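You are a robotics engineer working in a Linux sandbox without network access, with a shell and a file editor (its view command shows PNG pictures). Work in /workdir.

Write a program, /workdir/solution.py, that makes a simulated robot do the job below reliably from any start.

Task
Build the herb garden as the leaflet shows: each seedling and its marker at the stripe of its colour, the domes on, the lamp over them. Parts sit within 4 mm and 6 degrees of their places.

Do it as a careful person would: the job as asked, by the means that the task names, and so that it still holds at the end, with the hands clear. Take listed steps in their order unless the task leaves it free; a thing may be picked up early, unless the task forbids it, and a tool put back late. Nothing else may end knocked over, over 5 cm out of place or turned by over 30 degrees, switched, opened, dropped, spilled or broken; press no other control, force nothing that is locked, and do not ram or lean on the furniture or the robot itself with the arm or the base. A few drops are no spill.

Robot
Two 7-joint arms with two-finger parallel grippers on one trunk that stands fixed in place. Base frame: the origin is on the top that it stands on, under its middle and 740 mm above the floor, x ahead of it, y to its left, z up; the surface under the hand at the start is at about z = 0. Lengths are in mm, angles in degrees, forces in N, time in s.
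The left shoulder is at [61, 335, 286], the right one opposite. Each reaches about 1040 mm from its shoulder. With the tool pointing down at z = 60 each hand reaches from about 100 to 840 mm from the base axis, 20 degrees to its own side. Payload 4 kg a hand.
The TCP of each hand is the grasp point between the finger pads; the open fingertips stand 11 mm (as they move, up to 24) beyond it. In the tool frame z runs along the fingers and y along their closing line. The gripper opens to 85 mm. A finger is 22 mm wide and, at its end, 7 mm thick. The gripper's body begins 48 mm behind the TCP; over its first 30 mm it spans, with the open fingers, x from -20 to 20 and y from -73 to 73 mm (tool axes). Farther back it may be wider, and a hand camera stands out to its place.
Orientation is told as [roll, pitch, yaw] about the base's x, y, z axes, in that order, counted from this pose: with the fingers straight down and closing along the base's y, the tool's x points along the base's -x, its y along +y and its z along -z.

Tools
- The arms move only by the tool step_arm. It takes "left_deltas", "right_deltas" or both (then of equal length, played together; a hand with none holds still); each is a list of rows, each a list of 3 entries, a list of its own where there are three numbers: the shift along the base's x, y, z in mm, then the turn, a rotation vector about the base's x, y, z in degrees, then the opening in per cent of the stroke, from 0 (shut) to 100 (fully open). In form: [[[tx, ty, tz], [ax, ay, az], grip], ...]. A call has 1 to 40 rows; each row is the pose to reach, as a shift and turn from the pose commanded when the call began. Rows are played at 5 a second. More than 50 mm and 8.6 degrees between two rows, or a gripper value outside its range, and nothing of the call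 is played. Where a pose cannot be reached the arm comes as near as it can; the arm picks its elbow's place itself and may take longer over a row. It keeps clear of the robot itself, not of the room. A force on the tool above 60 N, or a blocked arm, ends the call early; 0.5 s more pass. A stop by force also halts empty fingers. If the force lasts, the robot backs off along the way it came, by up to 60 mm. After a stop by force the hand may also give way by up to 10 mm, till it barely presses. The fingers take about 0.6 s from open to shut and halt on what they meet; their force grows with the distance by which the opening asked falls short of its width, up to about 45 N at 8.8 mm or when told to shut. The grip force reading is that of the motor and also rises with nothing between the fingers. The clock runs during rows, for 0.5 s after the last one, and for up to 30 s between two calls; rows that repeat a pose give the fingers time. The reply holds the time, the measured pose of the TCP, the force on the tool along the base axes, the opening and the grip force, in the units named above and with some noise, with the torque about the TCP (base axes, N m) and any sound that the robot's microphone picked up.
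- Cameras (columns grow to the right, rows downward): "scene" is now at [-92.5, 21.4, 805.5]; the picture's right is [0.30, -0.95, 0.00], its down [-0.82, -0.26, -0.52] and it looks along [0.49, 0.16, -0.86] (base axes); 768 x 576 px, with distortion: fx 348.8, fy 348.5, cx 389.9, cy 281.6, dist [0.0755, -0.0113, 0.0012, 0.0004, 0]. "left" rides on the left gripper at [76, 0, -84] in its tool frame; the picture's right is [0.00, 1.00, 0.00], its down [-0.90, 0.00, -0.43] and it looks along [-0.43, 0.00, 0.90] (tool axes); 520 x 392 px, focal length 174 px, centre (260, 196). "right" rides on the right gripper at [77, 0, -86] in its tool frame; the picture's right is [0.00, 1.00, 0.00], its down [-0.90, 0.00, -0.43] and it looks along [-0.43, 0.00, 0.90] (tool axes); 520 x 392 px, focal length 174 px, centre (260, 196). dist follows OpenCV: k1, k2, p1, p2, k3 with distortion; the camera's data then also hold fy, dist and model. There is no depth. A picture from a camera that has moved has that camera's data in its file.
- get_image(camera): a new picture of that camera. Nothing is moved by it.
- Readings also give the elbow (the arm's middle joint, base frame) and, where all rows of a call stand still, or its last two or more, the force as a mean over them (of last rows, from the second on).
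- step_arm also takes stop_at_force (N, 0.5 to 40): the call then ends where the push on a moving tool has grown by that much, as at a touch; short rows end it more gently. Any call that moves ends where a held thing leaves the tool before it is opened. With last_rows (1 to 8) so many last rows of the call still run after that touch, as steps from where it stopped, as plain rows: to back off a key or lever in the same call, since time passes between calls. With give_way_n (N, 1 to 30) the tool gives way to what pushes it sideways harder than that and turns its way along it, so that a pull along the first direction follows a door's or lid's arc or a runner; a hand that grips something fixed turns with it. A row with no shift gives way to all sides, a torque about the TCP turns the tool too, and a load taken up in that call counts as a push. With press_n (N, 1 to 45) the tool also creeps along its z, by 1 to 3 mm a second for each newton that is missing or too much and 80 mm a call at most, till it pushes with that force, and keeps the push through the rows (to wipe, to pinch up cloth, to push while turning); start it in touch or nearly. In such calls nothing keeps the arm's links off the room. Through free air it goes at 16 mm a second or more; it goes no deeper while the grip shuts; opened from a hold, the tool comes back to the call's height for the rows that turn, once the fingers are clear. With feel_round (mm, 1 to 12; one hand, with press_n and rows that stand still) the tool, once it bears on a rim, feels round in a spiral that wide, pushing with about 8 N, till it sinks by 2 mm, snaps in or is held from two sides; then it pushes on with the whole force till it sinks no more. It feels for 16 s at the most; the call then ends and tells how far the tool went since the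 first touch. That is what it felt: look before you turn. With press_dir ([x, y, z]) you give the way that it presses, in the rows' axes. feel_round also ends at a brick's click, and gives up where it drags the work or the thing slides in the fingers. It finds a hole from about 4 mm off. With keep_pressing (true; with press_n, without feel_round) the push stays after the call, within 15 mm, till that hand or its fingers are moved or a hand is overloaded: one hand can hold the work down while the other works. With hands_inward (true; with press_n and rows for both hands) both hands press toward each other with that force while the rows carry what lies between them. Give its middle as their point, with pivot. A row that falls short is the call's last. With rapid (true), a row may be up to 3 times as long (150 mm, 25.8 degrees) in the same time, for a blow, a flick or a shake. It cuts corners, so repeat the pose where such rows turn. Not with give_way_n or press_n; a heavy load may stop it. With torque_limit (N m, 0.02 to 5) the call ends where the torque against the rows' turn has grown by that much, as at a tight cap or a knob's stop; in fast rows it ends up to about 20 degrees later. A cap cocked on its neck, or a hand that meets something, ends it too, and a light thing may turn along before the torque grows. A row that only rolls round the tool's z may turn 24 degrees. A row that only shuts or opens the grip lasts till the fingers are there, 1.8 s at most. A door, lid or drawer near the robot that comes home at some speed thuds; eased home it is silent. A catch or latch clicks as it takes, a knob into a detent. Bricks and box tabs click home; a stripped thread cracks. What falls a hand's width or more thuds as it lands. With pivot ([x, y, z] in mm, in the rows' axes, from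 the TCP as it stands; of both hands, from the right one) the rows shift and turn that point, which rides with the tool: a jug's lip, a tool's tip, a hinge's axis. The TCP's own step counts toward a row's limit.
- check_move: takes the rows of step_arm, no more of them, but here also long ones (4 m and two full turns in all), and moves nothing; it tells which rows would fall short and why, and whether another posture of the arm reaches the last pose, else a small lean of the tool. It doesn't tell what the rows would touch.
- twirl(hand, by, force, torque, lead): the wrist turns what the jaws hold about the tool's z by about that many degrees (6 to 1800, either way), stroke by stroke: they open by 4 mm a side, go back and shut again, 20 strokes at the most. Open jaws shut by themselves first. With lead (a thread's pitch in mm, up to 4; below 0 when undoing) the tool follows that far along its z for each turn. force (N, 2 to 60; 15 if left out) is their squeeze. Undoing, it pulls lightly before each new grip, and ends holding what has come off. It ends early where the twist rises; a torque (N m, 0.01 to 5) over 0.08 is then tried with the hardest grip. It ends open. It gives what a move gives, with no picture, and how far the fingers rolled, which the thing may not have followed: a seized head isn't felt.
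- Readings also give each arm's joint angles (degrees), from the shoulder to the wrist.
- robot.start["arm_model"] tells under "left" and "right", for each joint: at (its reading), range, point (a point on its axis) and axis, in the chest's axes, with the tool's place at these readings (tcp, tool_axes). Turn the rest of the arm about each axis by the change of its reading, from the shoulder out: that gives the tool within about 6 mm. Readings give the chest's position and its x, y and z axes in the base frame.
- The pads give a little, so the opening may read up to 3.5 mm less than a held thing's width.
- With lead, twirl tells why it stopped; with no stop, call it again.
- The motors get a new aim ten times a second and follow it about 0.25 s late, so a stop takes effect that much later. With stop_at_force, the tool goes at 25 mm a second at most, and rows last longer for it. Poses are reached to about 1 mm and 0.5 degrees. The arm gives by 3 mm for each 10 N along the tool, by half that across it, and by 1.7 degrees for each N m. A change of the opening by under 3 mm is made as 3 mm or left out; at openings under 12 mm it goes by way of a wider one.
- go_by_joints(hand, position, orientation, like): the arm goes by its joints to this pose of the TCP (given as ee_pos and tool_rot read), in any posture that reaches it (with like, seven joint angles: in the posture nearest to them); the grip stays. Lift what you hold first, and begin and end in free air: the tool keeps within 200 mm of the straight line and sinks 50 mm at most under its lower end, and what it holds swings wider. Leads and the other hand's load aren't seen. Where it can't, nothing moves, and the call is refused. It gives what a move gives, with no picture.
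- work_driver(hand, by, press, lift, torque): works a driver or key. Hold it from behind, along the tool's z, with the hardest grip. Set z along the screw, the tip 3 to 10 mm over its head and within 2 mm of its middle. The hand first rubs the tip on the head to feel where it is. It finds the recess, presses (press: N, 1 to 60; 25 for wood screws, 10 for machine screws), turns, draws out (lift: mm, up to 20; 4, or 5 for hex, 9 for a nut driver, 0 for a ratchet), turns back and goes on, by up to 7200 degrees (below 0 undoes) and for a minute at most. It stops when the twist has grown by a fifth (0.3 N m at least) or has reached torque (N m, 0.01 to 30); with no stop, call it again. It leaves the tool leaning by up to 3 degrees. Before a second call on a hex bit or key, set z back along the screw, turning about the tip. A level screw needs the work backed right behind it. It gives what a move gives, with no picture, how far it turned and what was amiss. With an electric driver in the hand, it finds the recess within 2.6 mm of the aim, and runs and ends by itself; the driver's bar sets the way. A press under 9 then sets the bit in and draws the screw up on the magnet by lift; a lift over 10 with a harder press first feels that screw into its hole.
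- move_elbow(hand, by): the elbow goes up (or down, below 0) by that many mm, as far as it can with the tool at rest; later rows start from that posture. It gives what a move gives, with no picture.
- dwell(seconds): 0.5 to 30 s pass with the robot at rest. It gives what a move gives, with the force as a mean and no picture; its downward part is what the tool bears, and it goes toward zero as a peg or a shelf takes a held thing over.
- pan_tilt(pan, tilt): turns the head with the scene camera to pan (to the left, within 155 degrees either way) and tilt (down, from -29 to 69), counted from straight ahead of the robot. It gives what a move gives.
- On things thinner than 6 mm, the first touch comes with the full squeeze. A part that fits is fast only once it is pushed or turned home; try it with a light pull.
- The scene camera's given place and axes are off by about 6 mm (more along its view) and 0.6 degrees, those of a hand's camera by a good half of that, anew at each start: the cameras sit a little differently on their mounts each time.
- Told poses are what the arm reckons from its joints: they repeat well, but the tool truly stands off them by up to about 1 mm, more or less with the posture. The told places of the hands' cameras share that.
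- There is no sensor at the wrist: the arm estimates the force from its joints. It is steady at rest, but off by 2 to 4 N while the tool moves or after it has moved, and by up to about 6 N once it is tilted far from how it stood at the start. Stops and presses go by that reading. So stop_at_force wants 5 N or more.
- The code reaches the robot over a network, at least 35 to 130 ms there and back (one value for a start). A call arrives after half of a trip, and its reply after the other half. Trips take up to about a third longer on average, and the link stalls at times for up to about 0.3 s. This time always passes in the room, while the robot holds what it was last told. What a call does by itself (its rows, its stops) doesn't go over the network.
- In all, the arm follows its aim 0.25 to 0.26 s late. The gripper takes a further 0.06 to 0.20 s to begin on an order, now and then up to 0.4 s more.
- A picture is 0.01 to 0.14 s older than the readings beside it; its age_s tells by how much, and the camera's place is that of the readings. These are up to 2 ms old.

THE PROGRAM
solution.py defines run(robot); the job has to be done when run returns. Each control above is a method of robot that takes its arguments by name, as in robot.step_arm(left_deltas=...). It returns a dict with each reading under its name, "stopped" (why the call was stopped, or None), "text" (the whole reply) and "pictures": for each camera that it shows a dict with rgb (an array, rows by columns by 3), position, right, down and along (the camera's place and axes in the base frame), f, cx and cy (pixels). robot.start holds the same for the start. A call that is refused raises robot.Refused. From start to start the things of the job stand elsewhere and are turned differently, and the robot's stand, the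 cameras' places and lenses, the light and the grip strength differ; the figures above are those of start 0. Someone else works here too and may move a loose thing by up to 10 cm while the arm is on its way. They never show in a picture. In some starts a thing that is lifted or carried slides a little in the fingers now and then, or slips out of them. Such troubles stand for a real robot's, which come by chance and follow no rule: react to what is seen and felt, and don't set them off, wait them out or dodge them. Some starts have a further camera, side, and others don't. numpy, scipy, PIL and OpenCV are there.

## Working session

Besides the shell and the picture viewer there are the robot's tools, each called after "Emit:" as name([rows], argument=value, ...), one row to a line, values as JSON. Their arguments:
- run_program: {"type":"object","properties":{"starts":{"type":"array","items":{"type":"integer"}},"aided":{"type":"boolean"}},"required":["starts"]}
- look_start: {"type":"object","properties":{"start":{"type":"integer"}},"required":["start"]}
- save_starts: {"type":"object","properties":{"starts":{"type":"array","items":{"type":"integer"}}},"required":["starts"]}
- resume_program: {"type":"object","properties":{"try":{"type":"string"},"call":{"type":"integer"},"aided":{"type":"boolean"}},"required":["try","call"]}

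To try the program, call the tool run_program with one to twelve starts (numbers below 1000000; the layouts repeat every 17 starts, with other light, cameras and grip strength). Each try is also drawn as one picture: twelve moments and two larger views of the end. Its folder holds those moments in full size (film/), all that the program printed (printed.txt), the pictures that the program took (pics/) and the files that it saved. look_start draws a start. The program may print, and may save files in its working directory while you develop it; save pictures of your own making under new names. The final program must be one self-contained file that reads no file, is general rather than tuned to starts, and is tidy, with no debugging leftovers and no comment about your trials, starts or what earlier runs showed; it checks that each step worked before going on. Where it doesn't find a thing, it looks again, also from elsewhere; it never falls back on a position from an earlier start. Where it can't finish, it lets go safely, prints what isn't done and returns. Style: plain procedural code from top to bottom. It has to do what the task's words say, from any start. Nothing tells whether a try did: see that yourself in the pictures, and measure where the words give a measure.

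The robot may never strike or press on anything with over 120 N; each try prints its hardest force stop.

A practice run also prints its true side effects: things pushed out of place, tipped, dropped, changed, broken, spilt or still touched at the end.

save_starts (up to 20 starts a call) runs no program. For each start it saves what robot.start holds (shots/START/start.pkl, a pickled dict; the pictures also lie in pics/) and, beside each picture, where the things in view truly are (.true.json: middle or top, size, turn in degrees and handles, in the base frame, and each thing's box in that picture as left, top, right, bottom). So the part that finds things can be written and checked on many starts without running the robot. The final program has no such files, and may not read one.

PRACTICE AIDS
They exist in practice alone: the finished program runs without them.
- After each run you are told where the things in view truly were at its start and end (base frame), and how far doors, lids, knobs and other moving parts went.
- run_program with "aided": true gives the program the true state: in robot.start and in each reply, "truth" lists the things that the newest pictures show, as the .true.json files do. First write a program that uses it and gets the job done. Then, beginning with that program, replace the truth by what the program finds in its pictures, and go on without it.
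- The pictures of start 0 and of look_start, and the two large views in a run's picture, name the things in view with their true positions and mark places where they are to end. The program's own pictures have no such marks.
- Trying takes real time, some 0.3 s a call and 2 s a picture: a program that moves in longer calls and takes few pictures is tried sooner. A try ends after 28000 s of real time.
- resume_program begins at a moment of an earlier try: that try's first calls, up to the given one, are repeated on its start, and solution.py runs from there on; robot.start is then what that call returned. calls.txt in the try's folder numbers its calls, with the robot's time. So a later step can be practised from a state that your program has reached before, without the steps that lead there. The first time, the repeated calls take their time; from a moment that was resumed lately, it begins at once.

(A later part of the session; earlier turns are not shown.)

View /workdir/runs/021_start50/film.png

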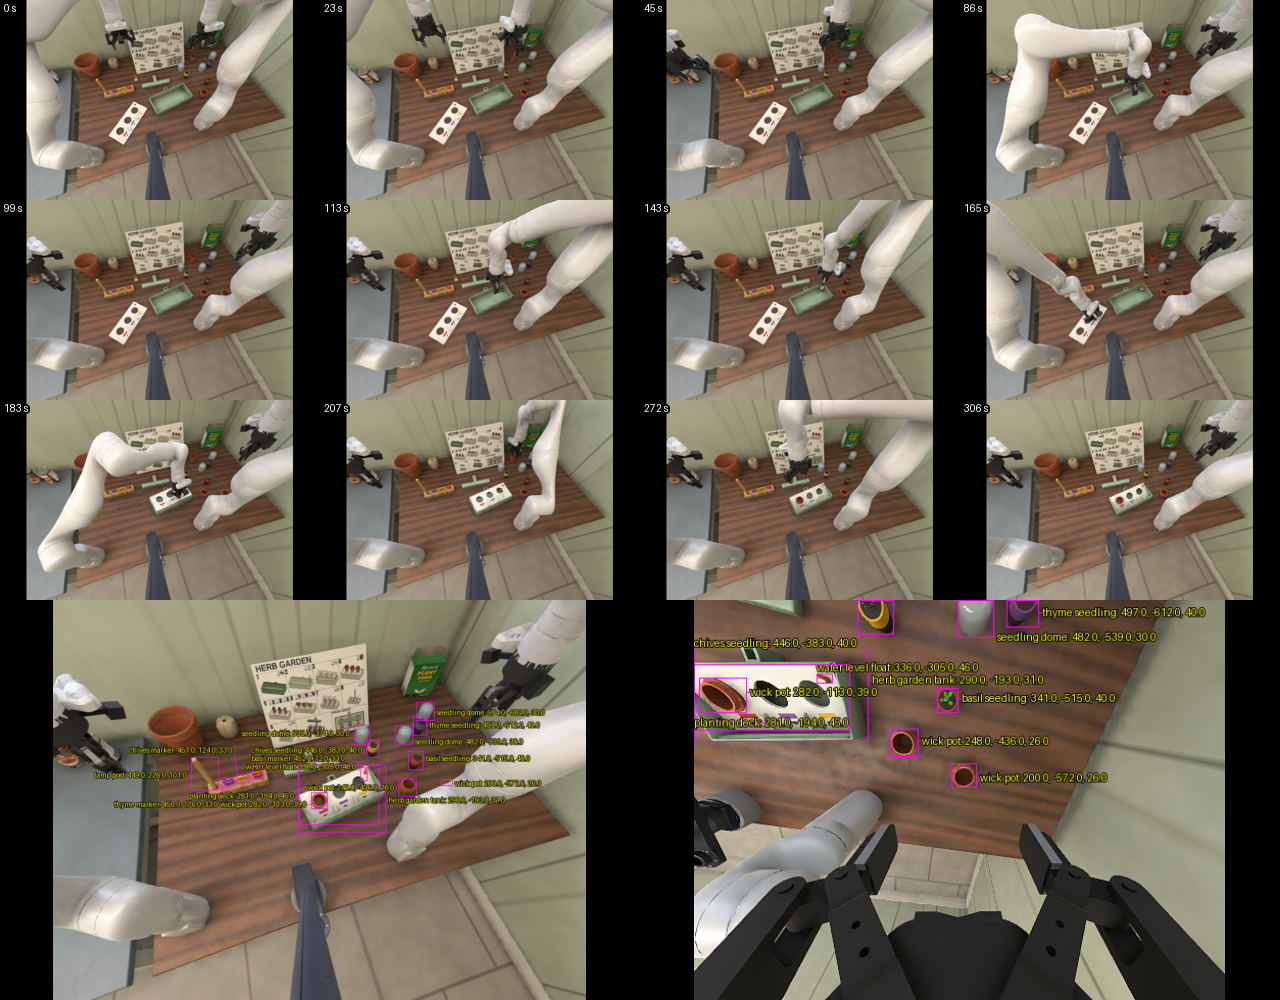

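```bash
cd /workdir && cat src/b_models.py; awk '/^== deck/,/^pot 1: it/' runs/021_start50/log.txt | cut -c1-190 | grep -v "rec \(dome\|pot [23]\|basil\|thyme\|chives\|rack\|lamp\|post\)" | head -90
```

```text
# ---------------------------------------------------------------- shapes
# A model is a list of convex pieces. A row of a piece's "edges" holds a point, the edge's
# direction, the normals of the two faces that meet there and the radius of its rounding.

def edge_rows(points, along, normal_a, normal_b, rounding=0.):
    columns = [np.broadcast_to(v, np.shape(points)) for v in (points, along, normal_a, normal_b)]
    return np.hstack(columns + [np.full((len(points), 1), rounding)])


def stations(a, b):
    """Points spread between a and b, clear of both ends."""
    count = int(np.ceil(norm(b - a) ** 0.7 * 0.7))
    return a + np.outer((np.arange(count) + 0.75) / (count + 0.5), b - a)


def spokes(count):
    angles = np.arange(count) * 2 * np.pi / count
    return np.c_[np.cos(angles), np.sin(angles), np.zeros(count)]


def convex(corners, colour, edges, **more):
    planes = np.unique(ConvexHull(corners).equations.round(4), axis=0)
    middle = (corners.min(0) + corners.max(0)) / 2
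    return dict(corners=corners, planes=planes, middle=middle, radius=norm(corners - middle).max(),
                colour=colour, edges=np.vstack(edges), **more)


def box(x, y, z, colour=None, rounding=0.):
    low, high = np.sort(np.array([x, y, z], float)).T
    middle, half, axes = (low + high) / 2, (high - low) / 2 - rounding, np.eye(3)
    edges = []
    for axis, sign_a, sign_b in itertools.product(range(3), (-1, 1), (-1, 1)):
        a, b = sign_a * axes[axis - 1], sign_b * axes[axis - 2]
        centre, arm = middle + (a + b) * half, axes[axis] * half
        edges.append(edge_rows(stations(centre - arm, centre + arm), axes[axis], a, b, rounding))
    return convex(np.array(list(itertools.product(x, y, z)), float), colour, edges)


def plate(contour, thickness, colour, rounding):
    """An upright flat piece from its (x, z) contour, counterclockwise."""
    corners, face = np.insert(np.array(contour, float), 1, 0., axis=1), np.array([0., thickness / 2, 0.])
    sides = np.roll(corners, -1, axis=0) - corners
    normals, edges = unit(np.cross(sides, -face)), []
    for corner, side, normal, before in zip(corners, sides, normals, np.roll(normals, 1, axis=0)):
        edges.append(edge_rows(stations(corner - face, corner + face), unit(face), normal, before, rounding))
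        edges += [edge_rows(stations(corner, corner + side) + out, unit(side), normal, unit(out), rounding)
                  for out in (face, -face)]
    return convex(np.vstack([corners + face, corners - face]), colour, edges)


def lathe(profile, colour=None, at=(0., 0.), rounding=0.):
    """A round piece from its (radius, height) profile, bottom first."""
    profile, foot, up = np.array(profile, float), np.r_[at, 0.], np.array([0., 0., 1.])
    slopes = unit(np.diff(profile, axis=0))
    normals = np.vstack([[0., -1.], slopes[:, ::-1] * [1, -1], [0., 1.]])
    out, edges = spokes(int(profile[:, 0].max() * 1.2) + 12), []
    for (radius, z), below, above in zip(profile, normals, normals[1:]):
        edges.append(edge_rows(foot + radius * out + z * up, np.cross(up, out),
                               below[0] * out + below[1] * up, above[0] * out + above[1] * up, rounding))
    corners = np.vstack([foot + radius * spokes(14) + z * up for radius, z in profile])
    return convex(corners, colour, edges, profile=profile, foot=foot)


def mark(corners, colour=None):
    """An outline on a level face that looks up: a hole, a slot or a stripe."""
    corners, up = np.array(corners, float), [0., 0., 1.]
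    sides = zip(corners, np.roll(corners, -1, axis=0))
    if len(corners) > 4:
        edges = [edge_rows(corners, unit(np.roll(corners, -1, axis=0) - np.roll(corners, 1, axis=0)), up, up)]
    else:
        edges = [edge_rows(stations(a, b), unit(b - a), up, up) for a, b in sides]
    return dict(corners=corners, middle=corners.mean(0), colour=colour, edges=np.vstack(edges))


def round_mark(x, y, z, radius, colour=None):
    return mark(np.array([x, y, z]) + radius * spokes(int(radius * 1.2) + 12), colour)


def square_mark(x, y, z, length, width):
    return mark([(x + i * length / 2, y + j * width / 2, z) for i, j in ((-1, -1), (1, -1), (1, 1), (-1, 1))])


def solids(model):
    return [piece for piece in model if "planes" in piece]


# ---------------------------------------------------------------- the kit
# Each part's origin lies in the middle of its underside; the tank's socket is on its +y side.

HERBS = {"basil": "red", "thyme": "purple", "chives": "yellow"}
STATIONS = (-80., 0., 80.)              # x of the deck's holes, stripes and slots
HOLE_Y, STRIPE_Y, SLOT_Y = 12., -27.6, -42.
RING, SOCKET_Y, LAMP_ARM = (118., 36.), 74.3, 62.
RACK_SLOTS, RACK_POST = (-52., 0., 52.), -102.
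OUTLINE_ONLY = 0.01                     # a rounded edge shows only where it bounds the silhouette
WOODINESS = np.array([[1.5], [0.], [-1.5]])     # red less blue: blind to the green and black edges of the socket


def seedling_model(colour):
    return [lathe([(19, 33), (19, 58)], colour), lathe([(14.6, 0), (19, 33)]),
            round_mark(0, 0, 58, 16.1, "other"), dict(lathe([(7, 58), (15, 72), (13, 81)]), edges=None)]


def marker_model(colour):
    stem = [(-3.4, 0), (3.4, 0), (6.6, 4.6), (6.6, 22), (-6.6, 22), (-6.6, 4.6)]
    return [box((-16.2, 16.2), (-2, 2), (24.4, 50.6), colour, OUTLINE_ONLY),
            box((-16.2, 16.2), (-4.7, 4.7), (22, 24.4), colour, OUTLINE_ONLY), plate(stem, 2.5, colour, OUTLINE_ONLY)]


def post_model(x=0., z=0.):
    return [box((x - 7, x + 7), (-7, 7), (z, z + 190), "wood", 1.)]


def rack_model():
    return [box((-127, 83), (-25, 25), (0, 30), "wood")]


MODELS = {
    "tank": [box((-140, 140), (side * 58.3, side * 62.3), (0, 62), "green", 1.8) for side in (-1, 1)]
    + [box((side * 136, side * 140), (-62.3, 62.3), (0, 62), "green", 1.8) for side in (-1, 1)]
    + [dict(box((-138, 138), (-60, 60), (0, 4), "green"), edges=None),
       box((-12.4, 12.4), (SOCKET_Y - 12.4, SOCKET_Y + 12.4), (0, 56.5), "green"),
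       square_mark(0, SOCKET_Y, 56.5, 15, 15),
       lathe([(16, 4), (16, 25)], "green", RING), round_mark(*RING, 25, 13.6)],
    "deck": [box((-135, 135), (-57.5, 57.5), (0, 6), "white"), round_mark(*RING, 6, 5.6)]
    + [box((x - 3, x + 3), (-51, -21), (6, 22), "white", 1.) for x in (-40, 40)]
    + [round_mark(x, HOLE_Y, 6, 24, "other") for x in STATIONS]
    + [square_mark(x, STRIPE_Y, 6, 34, 10) for x in STATIONS]
    + [square_mark(x, SLOT_Y, 6, 15.2, 4.3) for x in STATIONS],
    "float": [lathe([(12.5, 0), (12.5, 16)], "white"), lathe([(3.5, 16), (3.5, 74)], "orange")],
    "pot": [lathe([(18.7, 0), (23.5, 38)], "clay"), lathe([(28, 38), (28, 41)], "clay"),
            lathe([(23.5, 41), (23.5, 52)], "clay"), round_mark(0, 0, 52, 20)],
    "dome": [lathe([(28.3, 0), (28.3, 44), (26, 51), (22.6, 55), (17, 59)], "clear", rounding=OUTLINE_ONLY)],
    "lamp": [box((-110, 110), (-16, 16), (0, 25), "green", 3.5),
             box((-12.4, 12.4), (14, LAMP_ARM - 12.4), (13, 25), "green"),
             box((-12.4, 12.4), (LAMP_ARM - 12.4, LAMP_ARM + 12.4), (0, 25), "green")],
    "post": [dict(post_model()[0], channels=WOODINESS)],
    "rack": rack_model(),
    "full rack": rack_model() + post_model(RACK_POST, 6.)
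    + [box((x - 16.2, x + 16.2), (-2, 2), (32.4, 58.6)) for x in RACK_SLOTS],
    "robot": [lathe([(54, 0), (54, 58)]), box((-55, 48), (-32, 32), (58, 115)), lathe([(18, 115), (18, 900)]),
              lathe([(48, 0), (48, 330)], at=(60, 330)), lathe([(48, 0), (48, 330)], at=(60, -330))],
}
MODELS.update({herb + " seedling": seedling_model(colour) for herb, colour in HERBS.items()})
MODELS.update({herb + " marker": marker_model(colour) for herb, colour in HERBS.items()})


# ---------------------------------------------------------------- the robot's build

SHOULDER = {"left": np.array([60., 330., 286.]), "right": np.array([60., -330., 286.])}
SIDE = {"left": 1, "right": -1}
JOINT_SIGNS = {"left": np.array([-1, 1, 1, 1, 1, 1, 1]), "right": np.array([1, 1, -1, 1, -1, 1, -1])}
UPPER_ARM, FOREARM, HAND_LENGTH = 421., 314.5, 309.5
TOLD_DOWN = np.diag([-1., 1., -1., 1.])     # the tool's axes where its orientation reads zero
CAMERA_AHEAD = np.diag([1., -1., -1., 1.])  # fingers down, the camera on the +x side
STROKE = 85.


def fingertip(width):
    """How far the fingertips stand beyond the TCP at this opening."""
    return np.sqrt(57.15 ** 2 - (width / 2 - 5.5) ** 2) - 32.8


def finger_spans(width):
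    """The x, y and z spans in the tool frame of both pads and of the links behind them."""
    tip, gap = fingertip(width), width / 2
    pad = [((-11, 11), (gap, gap + 7.5), (tip - 38, tip)), ((-11, 11), (gap + 7, gap + 14), (tip - 45, tip - 7))]
    links = [((-20, 20), (gap + 2, gap + 26), (-48, tip - 42)), ((-20, 20), (0, 58 + width * 0.18), (-95, -48))]
    return [[(x, (side * y[0], side * y[1]), z) for x, y, z in spans for side in (-1, 1)] for spans in (pad, links)]


HAND_BODY = [((-40, 40), (-38, 38), (-140, -75)), ((-62, -30), (-20, 20), (-140, -87)),
             ((52, 105), (-28, 28), (-140, -82)), ((-46, 85), (-48, 48), (-190, -140))]


def skin(spans, spacing):
    """Points on the faces of boxes."""
    points = []
    for span in spans:
        axes = [np.linspace(a, b, int(np.ceil(abs(b - a) / spacing)) + 1) for a, b in span]
        grid = np.stack(np.meshgrid(*axes, indexing="ij"), -1)
        shell = np.ones(grid.shape[:3], bool)
        shell[1:-1, 1:-1, 1:-1] = False
        points.append(grid[shell])
    return np.vstack(points)


def posture(hand, T):
    """The joint angles with the elbow up, and the elbow's and the wrist's place."""
    wrist = T[:3, 3] - HAND_LENGTH * T[:3, 2]
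    arm = wrist - SHOULDER[hand]
    span, azimuth = norm(arm), bearing(arm)
    fold = np.clip((span ** 2 - UPPER_ARM ** 2 - FOREARM ** 2) / (2 * UPPER_ARM * FOREARM), -1., 1.)
    bend = np.arccos(fold)
    lift = np.arccos(arm[2] / span) - np.arctan2(FOREARM * np.sin(bend), UPPER_ARM + FOREARM * fold)
    elbow = SHOULDER[hand] + UPPER_ARM * np.r_[unit(arm[:2]) * np.sin(lift), np.cos(lift)]
    local = pose(yaw=azimuth, pitch=np.degrees(lift + bend))[:3, :3].T @ T[:3, :3]
    roll, nod = bearing(local[:, 2]), np.degrees(np.arccos(np.clip(local[2, 2], -1., 1.)))
    spin = bearing(-pose(yaw=roll, pitch=nod)[:3, :3].T @ local[:, 0])
    angles = np.array([azimuth, np.degrees(lift), 0., np.degrees(bend), roll, nod, spin])
    return angles * JOINT_SIGNS[hand], elbow, wrist


def strain(hand, T):
    """A cost for nearing the joints' limits and the wrist's straight pose; over 100 is out of reach."""
    q = posture(hand, T)[0]
    margins = np.array([150 - abs(q[0]), 143.5 - q[3], (q[3] - 18) * 0.5, 80 - abs(q[4]), q[5] - 8, 114 - q[5],
                        (165 - abs(q[6])) * 0.5])
    return float(np.sum(np.clip(1 - margins / 15, 0, None) ** 2 * 12 + (margins < 0) * 100))


def to_polar(hand, T):
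    """The wrist's azimuth and radius round the shoulder, the TCP's height, the tool's heading and leans."""
    arm = T[:3, 3] - HAND_LENGTH * T[:3, 2] - SHOULDER[hand]
    roll, pitch, yaw = Rotation.from_matrix((T @ CAMERA_AHEAD)[:3, :3]).as_euler("xyz", degrees=True)
    return np.array([bearing(arm), norm(arm[:2]), T[2, 3], wrap(yaw - bearing(arm)), pitch, roll])


def from_polar(hand, polar):
    azimuth, radius, z, heading, pitch, roll = polar
    T = pose(z=z, yaw=azimuth + heading, pitch=pitch, roll=roll) @ CAMERA_AHEAD
    T[:2, 3] = SHOULDER[hand][:2] + radius * pose(yaw=azimuth)[:2, 0] + HAND_LENGTH * T[:2, 2]
    return T


== deck call 58 t 149 wall 376
    grasp deck c9 left [-44, 297, 35, -91, -15, 0] at [40, -31, 34] 0.7s
  #59 step r t156 n24 [246.5, -551.8, 339.9] [0.1, 0.1, -170.4] F[-2.5, 1.5, 1.1] w16.6 f0.0 q[-18, -4, 30, 104, 2, 80, 57] 
  #60 step l t160 n17 [216.6, 67.7, 124.6] [0.2, 14.9, 44.7] F[0.2, -0.6, 2.3] w21.8 f0.1 q[51, 17, 9, 130, -30, 38, 117] 
  #61 picture left
    rec deck sp3.0 m0.95 s0.95 n314 d[-0.2, -0.1, 0.6, 0.0, -0.0, 0.1]
  #62 step l t160 n1 [216.5, 67.2, 125.1] [0.0, 14.9, 44.8] F[0.0, -0.1, 1.5] w21.8 f0.1 q[51, 17, 9, 130, -30, 38, 117] 
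  #63 step l t165 n18 [215.6, 68.1, 38.8] [0.1, 14.9, 44.8] F[0.5, -0.7, 2.6] w21.8 f0.0 q[42, 32, -2, 134, -45, 20, 134] 
  #64 picture left
    rec deck sp3.0 m0.76 s0.76 n278 d[0.0, 0.0, 0.4, -0.0, 0.0, -0.0]
  #65 step l t166 n2 [216.5, 67.7, 34.1] [0.1, 14.9, 44.7] F[-0.1, -0.1, 1.9] w21.8 f0.1 q[41, 33, -3, 134, -46, 18, 135] 
  #66 step l t167 n2 [216.5, 67.8, 34.1] [-0.1, 15.3, 44.7] F[0.5, 0.6, 1.6] w6.1 f26.1 q[40, 33, -4, 135, -46, 18, 136] 
  #67 step l t169 n6 [216.4, 68.1, 94.9] [-0.1, 15.1, 44.8] F[0.5, 0.0, -2.6] w6.1 f25.9 q[48, 22, 5, 132, -34, 31, 123] 
  #68 step l t172 n13 [253.9, -242.1, 140.3] [0.1, 15.5, 10.2] F[-0.2, -0.2, -0.7] w6.1 f26.4 q[65, 51, 3, 60, -18, 75, 112] 
  #69 picture left
    held deck [0.81, 0.81, 0.81] d[-0.7, 0.1, 0.0, 0.2, 0.1, -0.0]
    rec tank sp3.0 m0.72 s0.72 n87 d[6.6, -0.4, 0.2, 0.0, -0.0, 0.1]
  #70 step l t173 n1 [260.2, -242.0, 131.1] [0.0, 15.0, 10.3] F[0.0, -1.4, 0.0] w6.1 f26.3 q[65, 52, 4, 60, -19, 74, 113] 
  #71 step l t174 n2 [259.8, -241.3, 122.5] [0.2, 15.0, 10.3] F[0.4, -1.5, -0.6] w6.1 f26.1 q[65, 52, 4, 60, -18, 73, 114] 
  #72 picture left
    held deck [0.8, 0.8, 0.81] d[-0.6, 0.1, 0.2, 0.2, 0.1, -0.0]
    rec tank sp3.0 m0.73 s0.73 n123 d[-2.3, 1.8, -0.0, 0.1, -0.2, -0.3]
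  #73 step l t175 n2 [257.3, -240.0, 119.1] [0.0, 15.0, 10.3] F[0.6, -1.3, -0.8] w6.1 f26.1 q[65, 52, 4, 61, -19, 72, 114] 
  #74 step l t177 n7 [257.0, -240.1, 103.3] [0.1, 15.0, 10.3] F[-0.2, -0.5, 0.0] w6.1 f26.1 q[65, 53, 4, 62, -18, 70, 114] 
  #75 step l t178 n3 [261.1, -241.6, 99.2] [0.1, 15.0, 10.3] F[-1.1, -1.3, 0.0] w6.1 f26.9 q[65, 54, 4, 62, -18, 70, 114] 
  #76 step l t181 n5 [257.0, -240.7, 97.1] [-1.6, 10.5, 9.9] F[0.6, -2.0, -1.4] w6.1 f25.9 q[68, 51, 5, 67, -16, 64, 113] 
  #77 step l t182 n3 [253.1, -238.8, 97.9] [-1.9, 10.4, 9.7] F[2.0, -3.9, -1.7] w6.1 f25.9 q[68, 51, 5, 68, -16, 63, 113] 
  #78 step l t183 n5 [254.7, -238.2, 96.5] [-1.5, 14.6, 9.8] F[-0.5, -3.8, 0.3] w6.1 f26.1 q[65, 52, 3, 66, -18, 66, 115] 
  #79 step l t185 n3 [255.0, -239.1, 90.7] [0.3, 14.7, 10.1] F[-1.0, -0.9, 4.4] w6.1 f26.7 q[65, 54, 3, 63, -18, 68, 114] 
  #80 step l t186 n5 [255.3, -238.8, 87.5] [0.3, 14.9, 10.1] F[0.5, -2.3, 1.3] w6.1 f25.9 q[65, 54, 3, 63, -18, 68, 114] stopped in row 5 (left hand): the force on the tool changed by as muc
   depth 0 [-1.1  0.4  1.9  0.1 -0.  -0.1] True
  #81 step l t188 n2 [257.0, -238.4, 88.8] [0.2, 14.9, 10.1] F[0.3, -0.8, -0.5] w16.0 f0.1 q[65, 54, 3, 63, -18, 68, 114] 
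  #82 step l t190 n6 [257.7, -237.3, 143.7] [0.3, 15.2, 10.2] F[0.3, -0.3, -0.6] w16.0 f0.1 q[64, 51, 2, 60, -17, 75, 112] 
  #83 picture left
    rec deck sp3.0 m0.68 s0.68 n242 d[-2.0, 0.8, 1.7, -0.0, -0.0, -0.1]
    rec tank sp0.8 m0.67 s0.68 n120 d[0.5, 0.2, -0.1, 0.0, -0.1, -0.0]
    rec deck sp2.0 m0.89 s0.89 n248 d[-0.2, -0.4, 3.8, 0.9, -4.6, 0.1]
== pot 1 call 83 t 190 wall 484
    grasp pot 1 c4 right [-18, 567, 64, 128, 0, 0] at [0, 0, 64] 1.0s
  #84 step l t196 n23 [349.0, 331.1, 339.4] [0.0, 0.4, 120.1] F[0.6, -2.0, 0.0] w16.0 f0.1 q[32, -4, 31, 104, 2, 79, 58] 
  #85 step r t201 n20 [597.9, -508.4, 125.0] [0.1, -0.1, -69.9] F[-1.3, 1.0, 3.4] w63.4 f0.1 q[-13, 44, 10, 76, -8, 61, 134] 
  #86 picture right
    rec pot 1 sp3.0 m0.90 s0.90 n162 d[-0.4, -0.1, 0.1, -0.0, 0.0, -0.0]
    rec pot 1 sp3.0 m0.90 s0.90 n162 d[-0.0, -0.0, 0.1, -0.0, 0.0, -0.0]
  #87 step r t202 n1 [597.9, -508.4, 125.2] [0.1, -0.1, -69.9] F[-1.6, 1.0, 3.6] w63.4 f0.0 q[-13, 44, 10, 76, -8, 61, 134] 
  #88 step r t205 n12 [598.1, -508.8, 67.8] [0.0, 0.0, -70.4] F[-2.2, 0.4, -0.8] w63.4 f0.0 q[-14, 48, 9, 78, -8, 54, 134] 
  #89 picture right
    rec pot 1 sp3.0 m0.84 s0.84 n168 d[0.0, 0.2, 0.1, 0.0, -0.0, 0.0]
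  #90 step r t206 n2 [598.1, -508.8, 63.9] [0.0, 0.0, -70.4] F[-1.2, 0.3, 1.6] w63.4 f0.1 q[-14, 49, 9, 79, -8, 53, 134] 
  #91 step r t207 n2 [598.0, -508.9, 64.2] [0.1, 0.0, -70.4] F[-0.7, 0.4, 2.2] w44.2 f15.1 q[-14, 49, 9, 79, -8, 53, 134] 
  #92 step r t209 n6 [598.0, -508.7, 124.1] [0.0, 0.0, -70.3] F[-3.7, -1.9, -0.6] w44.2 f15.6 q[-13, 44, 10, 76, -8, 61, 134] 
  #93 step r t214 n19 [278.1, -112.6, 167.5] [0.2, -0.2, -4.7] F[-1.0, 0.1, 0.9] w44.2 f15.4 q[31, 12, -16, 123, 5, 45, 125] 
  #94 picture right
    held pot 1 [0.86, 0.86, 0.86] d[0.2, -0.1, -0.3, 0.1, 0.2, 0.0]
    rec deck sp3.0 m0.78 s0.78 n420 d[-0.7, -0.8, 2.2, -0.0, -0.0, 0.1]
  #95 step r t215 n1 [277.6, -113.3, 157.1] [0.0, -0.3, -4.7] F[-3.0, -0.4, 1.4] w44.2 f15.3 q[31, 14, -16, 124, 6, 43, 124] 
  #96 step r t216 n6 [277.7, -113.4, 131.3] [0.0, -0.4, -4.7] F[-3.4, 0.9, 2.2] w44.2 f16.0 q[32, 17, -16, 126, 8, 38, 122] 
  #97 picture right
    held pot 1 [0.86, 0.86, 0.86] d[0.1, -0.1, -0.2, 0.1, 0.3, 0.0]
    rec deck sp3.0 m0.76 s0.76 n407 d[0.3, -0.0, 2.4, 0.1, 0.1, 0.0]
  #98 step r t218 n2 [277.6, -113.8, 127.6] [-0.1, -0.4, -4.7] F[-2.4, 2.4, 1.9] w44.2 f15.4 q[32, 17, -15, 127, 8, 37, 122] 
  #99 step r t222 n20 [277.9, -113.5, 83.8] [0.2, -0.3, -4.8] F[-3.6, 1.4, 0.8] w43.5 f15.4 q[34, 24, -14, 130, 12, 27, 118] stopped in row 20 (right hand): the force on the tool changed by 
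   depth 0 [ 0.1  0.1 -2.7 -0.  -0.1  0. ] True
  #100 step r t223 n2 [277.9, -113.5, 83.7] [0.2, -0.3, -4.8] F[-2.8, 1.7, 0.6] w57.3 f0.0 q[34, 24, -14, 130, 12, 27, 118] 
  #101 step r t225 n6 [278.5, -113.9, 139.4] [0.3, -0.3, -4.8] F[-0.6, 0.6, 0.4] w57.3 f0.1 q[30, 16, -18, 126, 8, 39, 122] 
  #102 picture right
    rec deck sp3.0 m0.27 s0.27 n328 d[-5.0, 2.7, 1.7, -0.2, -0.0, 0.4]
    rec deck sp6.0 m0.29 s0.29 n350 d[-4.7, 5.3, -0.5, 0.1, 0.0, -2.0]
    rec deck sp3.0 m0.27 s0.27 n333 d[3.5, -2.3, -0.8, 0.0, -0.0, -0.5]
    rec deck sp6.0 m0.30 s0.30 n390 d[-1.7, 0.9, -1.0, -0.0, -0.0, 4.7]
    rec deck sp3.0 m0.31 s0.31 n400 d[0.4, -2.0, 0.5, -0.1, -0.0, -0.0]
    rec deck sp6.0 m0.34 s0.34 n345 d[-1.9, 1.3, -1.2, 0.1, -0.0, -2.1]
    rec deck sp3.0 m0.37 s0.37 n395 d[0.1, 0.1, -0.7, 0.1, -0.0, -0.0]
    rec pot 1 sp2.0 m0.51 s0.51 n135 d[-1.7, 0.8, -1.8, 0.1, -1.2, -0.0]
    rec pot 1 sp5.0 m0.53 s0.53 n136 d[-0.5, 1.9, -2.8, 2.0, -2.2, -0.0]
  #103 step r t234 n37 [278.1, -118.5, 179.6] [-0.1, 0.1, 99.8] F[-2.3, 1.3, 1.0] w85.1 f0.1 q[60, 10, 19, 123, -4, 48, -119] 
  #104 picture right
    rec deck sp3.0 m0.37 s0.37 n259 d[1.8, 2.7, -0.6, 0.0, -0.0, 0.2]
    rec deck sp6.0 m0.24 s0.24 n337 d[-3.0, 2.2, -0.5, -0.0, 0.0, 1.6]
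    rec deck sp3.0 m0.22 s0.22 n379 d[-0.3, -0.2, 0.1, -0.0, 0.0, 0.2]
    rec deck sp6.0 m0.38 s0.38 n340 d[0.1, 2.8, 0.2, 0.0, 0.0, -1.1]
    rec deck sp3.0 m0.37 s0.37 n379 d[-0.0, 0.1, -0.0, 0.0, 0.0, 0.1]
    rec pot 1 sp2.0 m0.52 s0.52 n138 d[-0.2, -0.5, -1.3, -0.6, -1.5, -0.0]
    rec pot 1 sp5.0 m0.60 s0.60 n79 d[-1.8, -2.5, -10.6, -5.5, -0.2, 0.1]
  #105 step r t238 n14 [282.3, -111.3, 180.3] [0.0, 0.2, -159.9] F[-4.1, -0.8, 0.1] w85.1 f0.0 q[46, 10, 2, 121, 0, 48, -24] 
  #106 picture right
    rec deck sp3.0 m0.47 s0.47 n343 d[-1.8, 1.4, -0.7, 0.1, -0.0, 0.1]
    rec deck sp6.0 m0.51 s0.51 n353 d[-4.7, -2.5, -1.0, 0.0, -0.1, 2.4]
    rec deck sp3.0 m0.47 s0.47 n332 d[0.0, 0.1, -0.4, 0.0, -0.0, -0.0]
    rec deck sp6.0 m0.38 s0.38 n353 d[-1.6, 4.9, -0.4, 0.0, 0.1, 2.4]
```

```bash
cd /workdir && cat src/d_motion.py; awk '/^== lamp/,/^lamp: it/' runs/021_start53/log.txt | cut -c1-190 | grep -v "rec \(dome\|pot [123]\|basil\|thyme\|chives\|rack\)" | tail -42
```

```text
# ---------------------------------------------------------------- where the parts are

def relocate(name, T):
    """Give a part a new pose; whatever sits on it goes along."""
    change = T @ inverse(parts[name]["pose"])
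    for other, part in parts.items():
        if part["on"] == name:
            relocate(other, change @ part["pose"])
    parts[name]["pose"] = T


def root(name):
    """The lowest part of the stack that a part belongs to."""
    return root(parts[name]["on"]) if parts[name]["on"] in parts else name


def load(hand):
    return next((name for name, part in parts.items() if part["on"] == hand), None)


def held(hand):
    """The pose of a hand's load in its tool frame."""
    return inverse(state["tool"][hand]) @ parts[load(hand)]["pose"]


# ---------------------------------------------------------------- room round the arms

def partner(hand):
    return HANDS[1 - HANDS.index(hand)]


def room(points, names):
    """How far each point is from the table, the walls, the clutter and those of these parts that rest."""
    distance = np.minimum(points[:, 2], clutter_distance(points))
    for part in (parts[name] for name in names if name not in carried()):
        local, corners = apply(inverse(part["pose"]), points), corners_of(part["model"])
        close = np.flatnonzero(((local > corners.min(0) - 60) & (local < corners.max(0) + 60)).all(1))
        for piece in solids(part["model"]):
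            gaps = (local[close] @ piece["planes"][:, :3].T + piece["planes"][:, 3]).max(1, initial=-99.)
            distance[close] = np.minimum(distance[close], gaps)
    return np.minimum(distance, -off_table(points, walls=True))


def arm_points(hand, T):
    """Points along the upper arm, the forearm and the hand, ending at the camera."""
    joints = [SHOULDER[hand], *posture(hand, T)[1:], T[:3, 3] - 30 * T[:3, 2]]
    links = [np.linspace(a, b, 5)[1:] for a, b in zip(joints, joints[1:])]
    return np.vstack(links + [apply(T, [60., 0., -110.])])


def margins(hand, poses, width, cargo=()):
    """For each tool pose, the room to spare at many points of the hand, its cargo and the arm.

    The other arm is taken to be at its resting pose.
    """
    pads, links = finger_spans(width)
    groups = [(skin(pads, 8), 0.), (skin(links, 14), 3.), (skin(HAND_BODY, 20), 9.), (np.reshape(cargo, (-1, 3)), 0.)]
    points = np.vstack([group for group, _ in groups])
    needs = np.concatenate([np.full(len(group), need) for group, need in groups])
    spare = room(np.vstack([apply(T, points) for T in poses]), parts).reshape(len(poses), -1) - needs
    arms, other = np.vstack([arm_points(hand, T)[3:] for T in poses]), partner(hand)
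    rival = np.vstack([arm_points(other, state["rest"][other]), SHOULDER[other], SHOULDER[other] - [0., 0., 100.]])
    around = np.minimum(clutter_distance(arms), -off_table(arms, walls=True)).reshape(len(poses), -1)[:, :7] - 65
    apart = np.minimum(norm(arms[:, None] - rival).min(1) - 140, norm(arms[:, :2]) - 85).reshape(len(poses), -1)
    return np.hstack([spare, around, apart])


def choose_rest(hand):
    """Give an arm the free resting pose that lies farthest out on its own side."""
    for azimuth in range(50, -1, -5):
        state["rest"][hand] = from_polar(hand, [SIDE[hand] * azimuth, 290., 340., SIDE[hand] * -60., 0., 0.])
        if margins(hand, [state["rest"][hand]], STROKE).min() > 10:
            return


def cargo_points(name):
    """Points on the edges of a part, in its own frame."""
    return np.vstack([piece["corners"] if piece["edges"] is None else piece["edges"][:, :3]
                      for piece in parts[name]["model"]])


# ---------------------------------------------------------------- moving

RADII = ((0, 999), (300, 400), (480, 999), (0, 240))    # bounds on the wrist's radius round the shoulder


def take_readings(reply):
    """Note where the tools are. The aim, from which rows count, is drawn toward the measured pose."""
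    state["reply"] = reply
    for hand in HANDS:
        T = pose(*reply[hand + "_ee_pos"], *reply[hand + "_tool_rot"][::-1]) @ TOLD_DOWN
        if load(hand):
            relocate(load(hand), T @ held(hand))
        error = difference(state["aim"].get(hand, T), T)
        state["tool"][hand], state["aim"][hand] = T, displaced(T, -0.7 * error * (norm(error) < 2.))


def width_of(hand):
    return state["reply"][hand + "_grip_width"]


def holds(hand):
    return state["reply"][hand + "_gripper_force"] > 1.3 and width_of(hand) > 2.2


def mark_lost(name):
    parts[name].update(on=None, lost=True)


def follow(hand, poses, **options):
    """Lead the tool through these poses; returns why it was stopped, if it was."""
    while poses:
        steps = [difference(state["aim"][hand], T).tolist() for T in poses[:40]]
        rows, done = [[step[:3], step[3:], state["grip"][hand]] for step in steps], len(steps)
        state["aim"][hand] = poses[done - 1]
        take_readings(state["robot"].step_arm(**{hand + "_deltas": rows}, **options))
        stopped = state["reply"]["stopped"]
        if load(hand) and not holds(hand):
            mark_lost(load(hand))
            raise RuntimeError("it has slipped out of the fingers")
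        if stopped and "left the tool" not in stopped:
            return stopped
        if stopped:     # the fingers still hold what they should
            done = 1 + np.argmin([norm(difference(state["tool"][hand], T)) for T in poses[:done]])
        poses = poses[done:]
    return None


def spaced(path, step, turn):
    """Poses along a path from 0 to 1, at most step and turn apart."""
    fine = [path(u) for u in np.linspace(0., 1., 9)]
    gaps = np.array([difference(A, B) for A, B in zip(fine, fine[1:])])
    count = int(8 * max(norm(gaps[:, :3]).max() / step, norm(gaps[:, 3:]).max() / turn)) + 1
    return [path(k / count) for k in range(1, count + 1)]


def line(A, B, step):
    return spaced(lambda u: displaced(A, u * difference(A, B)), step, min(step, 7.))


def slide(hand, goal, step=30., **options):
    return follow(hand, line(state["aim"][hand], goal, step), **options)


def creep(hand, goal, step=5., force=10.):
    """Go straight to a pose slowly, stopping at a touch."""
    return slide(hand, goal, step, stop_at_force=force)


def set_grip(hand, width):
    state["grip"][hand] = float(np.clip(100 * width / STROKE, 0., 100.))
    follow(hand, [state["aim"][hand]] * 2)


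def route(hand, start, goal, width=STROKE, cargo=()):
    """The lowest free way between two poses: up, round the shoulder and down; None if there is none."""
    given = margins(hand, [start, goal], width, cargo).min(0) - 3
    a, b, best, most = to_polar(hand, start), to_polar(hand, goal), None, 0.
    for height, radii in itertools.product(np.arange(max(a[2], b[2]), 520., 35.), RADII):
        reach = np.sqrt(715 ** 2 - (height + 24) ** 2)
        vias = [np.r_[p[0], min(np.clip(p[1], *radii), reach), height, p[3:]] for p in (a, b)]
        poses = []
        for p, q in zip([a] + vias, vias + [b]):
            if norm(q - p) > 0.5:
                poses += spaced(lambda u: from_polar(hand, p + u * (q - p)), 36. if len(cargo) else 44., 7.5)
                poses.append(poses[-1])
        poses = poses[:-1] or [goal]
        if max(strain(hand, T) for T in poses) < 100 + strain(hand, start):
            spare = margins(hand, poses, width, cargo).min(0)
            tightest = spare[spare < given].min(initial=20.)
            if tightest > most + 2:
                best, most = poses, tightest
            if most >= 18:
                break
    return best


def way_to(hand, goal):
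    """The route of a hand as it now stands, with its load."""
    cargo = apply(held(hand), cargo_points(load(hand))) if load(hand) else ()
    return route(hand, state["tool"][hand], goal, max(width_of(hand), state["grip"][hand] * STROKE / 100), cargo)


def go_by_joints(hand, goal):
    orientation = Rotation.from_matrix((goal @ TOLD_DOWN)[:3, :3]).as_euler("xyz", degrees=True)
    take_readings(state["robot"].go_by_joints(hand=hand, position=goal[:3, 3].tolist(), orientation=orientation.tolist(),
                                              like=posture(hand, goal)[0].tolist()))


def raise_elbow(hand):
    """Bring an elbow that has wandered sideways back to the top."""
    T = state["tool"][hand]
    drift = np.array(state["reply"][hand + "_elbow"]) - posture(hand, T)[1]
    if norm(drift) > 100 or drift[1] * SIDE[hand] > 45:
        high = raised(T, max(0., 280. - T[2, 3]))
        if strain(hand, high) < 100 and margins(hand, [high], STROKE).min() > 40:
            slide(hand, high, 44.)
            go_by_joints(hand, high)


def go(hand, goal):
    if not load(hand):
        raise_elbow(hand)
    poses = way_to(hand, goal)
    if poses is None:
        raise RuntimeError(f"no free way for the {hand} hand")
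    stopped = follow(hand, poses)
    if stopped or norm(difference(state["tool"][hand], goal)[:3]) > 10:
        raise RuntimeError(f"the {hand} hand did not arrive: {stopped or 'out of reach'}")


def rests(hand):
    return norm(difference(state["tool"][hand], state["rest"][hand])) < 15


def retire(hand):
    if not rests(hand):
        go(hand, state["rest"][hand])


def travel(hand, goal):
    """Take a hand through free air to a pose, once the other one is at rest."""
    retire(partner(hand))
    go(hand, goal)


def snapshot(hand):
    """Take a picture. Where the tool is told to be from its camera is averaged over all pictures."""
    picture = state["robot"].get_image(camera=hand)["pictures"][hand]
    state["offsets"][hand].append(inverse(told_camera(picture)) @ state["tool"][hand])
    last = state["offsets"][hand][-1]
    state["tool_in_camera"][hand] = displaced(last, np.median([difference(last, T) for T in state["offsets"][hand]], 0))
    view = make_view(hand, picture, width_of(hand))
    carve(view)
    return view
    held lamp [1.0, 1.0, 0.76] d[-0.6, 1.2, -0.8, 0.1, -0.3, -0.2]
    rec deck sp3.0 m0.59 s0.90 n63 d[0.0, 0.3, -0.3, 0.0, 0.0, -0.1]
    rec post sp0.8 m0.65 s0.65 n27 d[0.0, -0.5, -0.0, 0.0, -0.2, 0.1]
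  #345 step l t655 n2 [225.9, 153.5, 241.5] [-0.9, 1.3, 168.6] F[0.3, -0.1, 0.3] w32.0 f26.4 q[45, -5, -3, 124, 2, 60, -38] 
  #346 step l t656 n13 [226.5, 152.5, 236.7] [-0.6, 1.3, 168.5] F[-1.0, 0.9, 0.1] w32.0 f26.9 q[45, -4, -3, 125, 1, 59, -37] stopped in row 5 (left hand): the force on the tool changed by as
   depth 0 [ 0.2 -0.4 18.6 -0.2  0.2  0.2] True
  #347 step l t657 n3 [225.5, 153.3, 244.9] [-0.7, 1.3, 168.6] F[-1.4, -0.8, -0.5] w32.0 f26.8 q[45, -5, -3, 124, 1, 61, -37] 
  #348 picture left
    held lamp [0.99, 0.99, 0.45] d[-0.6, 1.2, -0.9, 0.1, -0.4, -0.2]
    rec deck sp3.0 m0.76 s0.91 n62 d[0.0, -0.4, -0.0, -0.0, 0.0, 0.1]
    rec post sp0.8 m0.84 s0.84 n27 d[-0.2, -0.1, -0.0, -0.1, -0.3, 0.2]
  #349 step l t658 n2 [224.2, 153.1, 241.6] [-1.3, 1.7, 168.6] F[-1.5, 0.2, 0.9] w32.0 f27.1 q[46, -5, -4, 124, 2, 60, -39] 
  #350 step l t660 n13 [224.6, 153.4, 236.7] [-0.8, 1.8, 168.5] F[-0.6, -0.3, 1.3] w32.0 f26.5 q[45, -5, -3, 125, 2, 59, -38] stopped in row 5 (left hand): the force on the tool changed by a
   depth 0 [-0.2  0.3 18.2 -0.1  0.  -0.1] True
  #351 step l t661 n3 [224.4, 153.3, 245.1] [-1.4, 2.2, 168.5] F[-0.3, -0.4, 0.5] w32.0 f27.2 q[45, -5, -4, 124, 2, 60, -39] 
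  #352 picture left
    held lamp [0.93, 0.73, 0.63] d[-0.7, 1.1, -1.3, 0.1, -0.6, -0.2]
    rec deck sp3.0 m0.55 s0.89 n60 d[-0.0, 0.1, -0.1, -0.0, 0.0, 0.0]
    rec post sp0.8 m0.84 s0.84 n35 d[-0.3, -0.4, -0.0, 0.3, -0.6, 0.3]
  #353 step l t662 n2 [220.9, 151.2, 242.0] [-1.5, 2.8, 169.0] F[1.2, -0.3, 0.4] w32.0 f26.7 q[46, -5, -5, 125, 3, 60, -42] 
  #354 step l t666 n13 [221.8, 150.3, 217.1] [-1.2, 2.6, 168.9] F[-0.5, -0.3, 2.3] w32.0 f26.8 q[46, -3, -5, 128, 3, 54, -41] stopped in row 13 (left hand): the force on the tool changed by 
   depth 0 [ 0.6 -0.6 -1.5 -0.1  0.  -0.1] True
  #355 step l t667 n2 [221.7, 151.0, 217.3] [-1.2, 2.6, 168.9] F[-0.8, -0.5, 1.8] w42.5 f0.0 q[45, -3, -5, 128, 3, 54, -41] 
  #356 step l t669 n6 [220.8, 151.0, 272.2] [-1.5, 2.7, 168.9] F[-0.7, 0.4, 1.2] w42.5 f0.1 q[45, -8, -6, 120, 2, 66, -40] 
  #357 picture left
    rec deck sp3.0 m0.79 s0.79 n186 d[-5.5, -4.2, -0.0, -0.0, 0.0, -0.1]
    rec post sp0.8 m0.92 s0.92 n20 d[-0.4, 1.3, -0.0, -1.6, -0.4, -0.2]
    rec lamp sp2.0 m0.73 s0.73 n74 d[6.8, 1.9, -2.3, -1.5, 1.6, -0.9]
    rec lamp sp5.0 m0.93 s0.93 n81 d[7.2, 1.3, -5.0, -5.1, 1.6, -0.7]
  #358 step l t674 n18 [180.5, 155.0, 341.8] [-0.2, 0.2, 59.8] F[1.2, -2.1, 1.9] w85.3 f0.0 q[64, -14, 7, 112, 2, 82, 62] 
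  #359 picture left
    rec deck sp3.0 m0.97 s0.97 n95 d[-0.1, 0.2, 0.2, 0.0, -0.0, 0.1]
    rec post sp0.8 m0.00 s0.00 n0 d[0.0, 0.0, 0.0, 0.0, 0.0, 0.0]
    rec lamp sp2.0 m0.88 s0.88 n117 d[6.8, 1.4, -0.9, -4.4, 1.0, -1.1]
    rec lamp sp5.0 m0.88 s0.88 n112 d[7.8, 3.6, -9.3, -3.5, 2.6, -0.6]
  #360 step l t680 n29 [182.5, 163.8, 342.4] [-0.1, 0.1, -99.8] F[-0.8, 1.3, 1.1] w85.3 f0.0 q[22, -15, -22, 111, -6, 83, -122] 
  #361 picture left
    rec deck sp3.0 m0.95 s0.95 n227 d[-0.7, -0.6, -0.1, -0.0, 0.0, -0.0]
    rec post sp0.8 m0.00 s0.00 n0 d[0.0, 0.0, 0.0, 0.0, 0.0, 0.0]
    rec lamp sp2.0 m0.79 s0.79 n116 d[6.0, 1.8, -2.9, -0.5, 4.0, -0.4]
    rec lamp sp5.0 m0.92 s0.92 n102 d[7.8, 1.8, -2.9, -1.8, 1.3, -0.8]
lamp: it does not sit right
```

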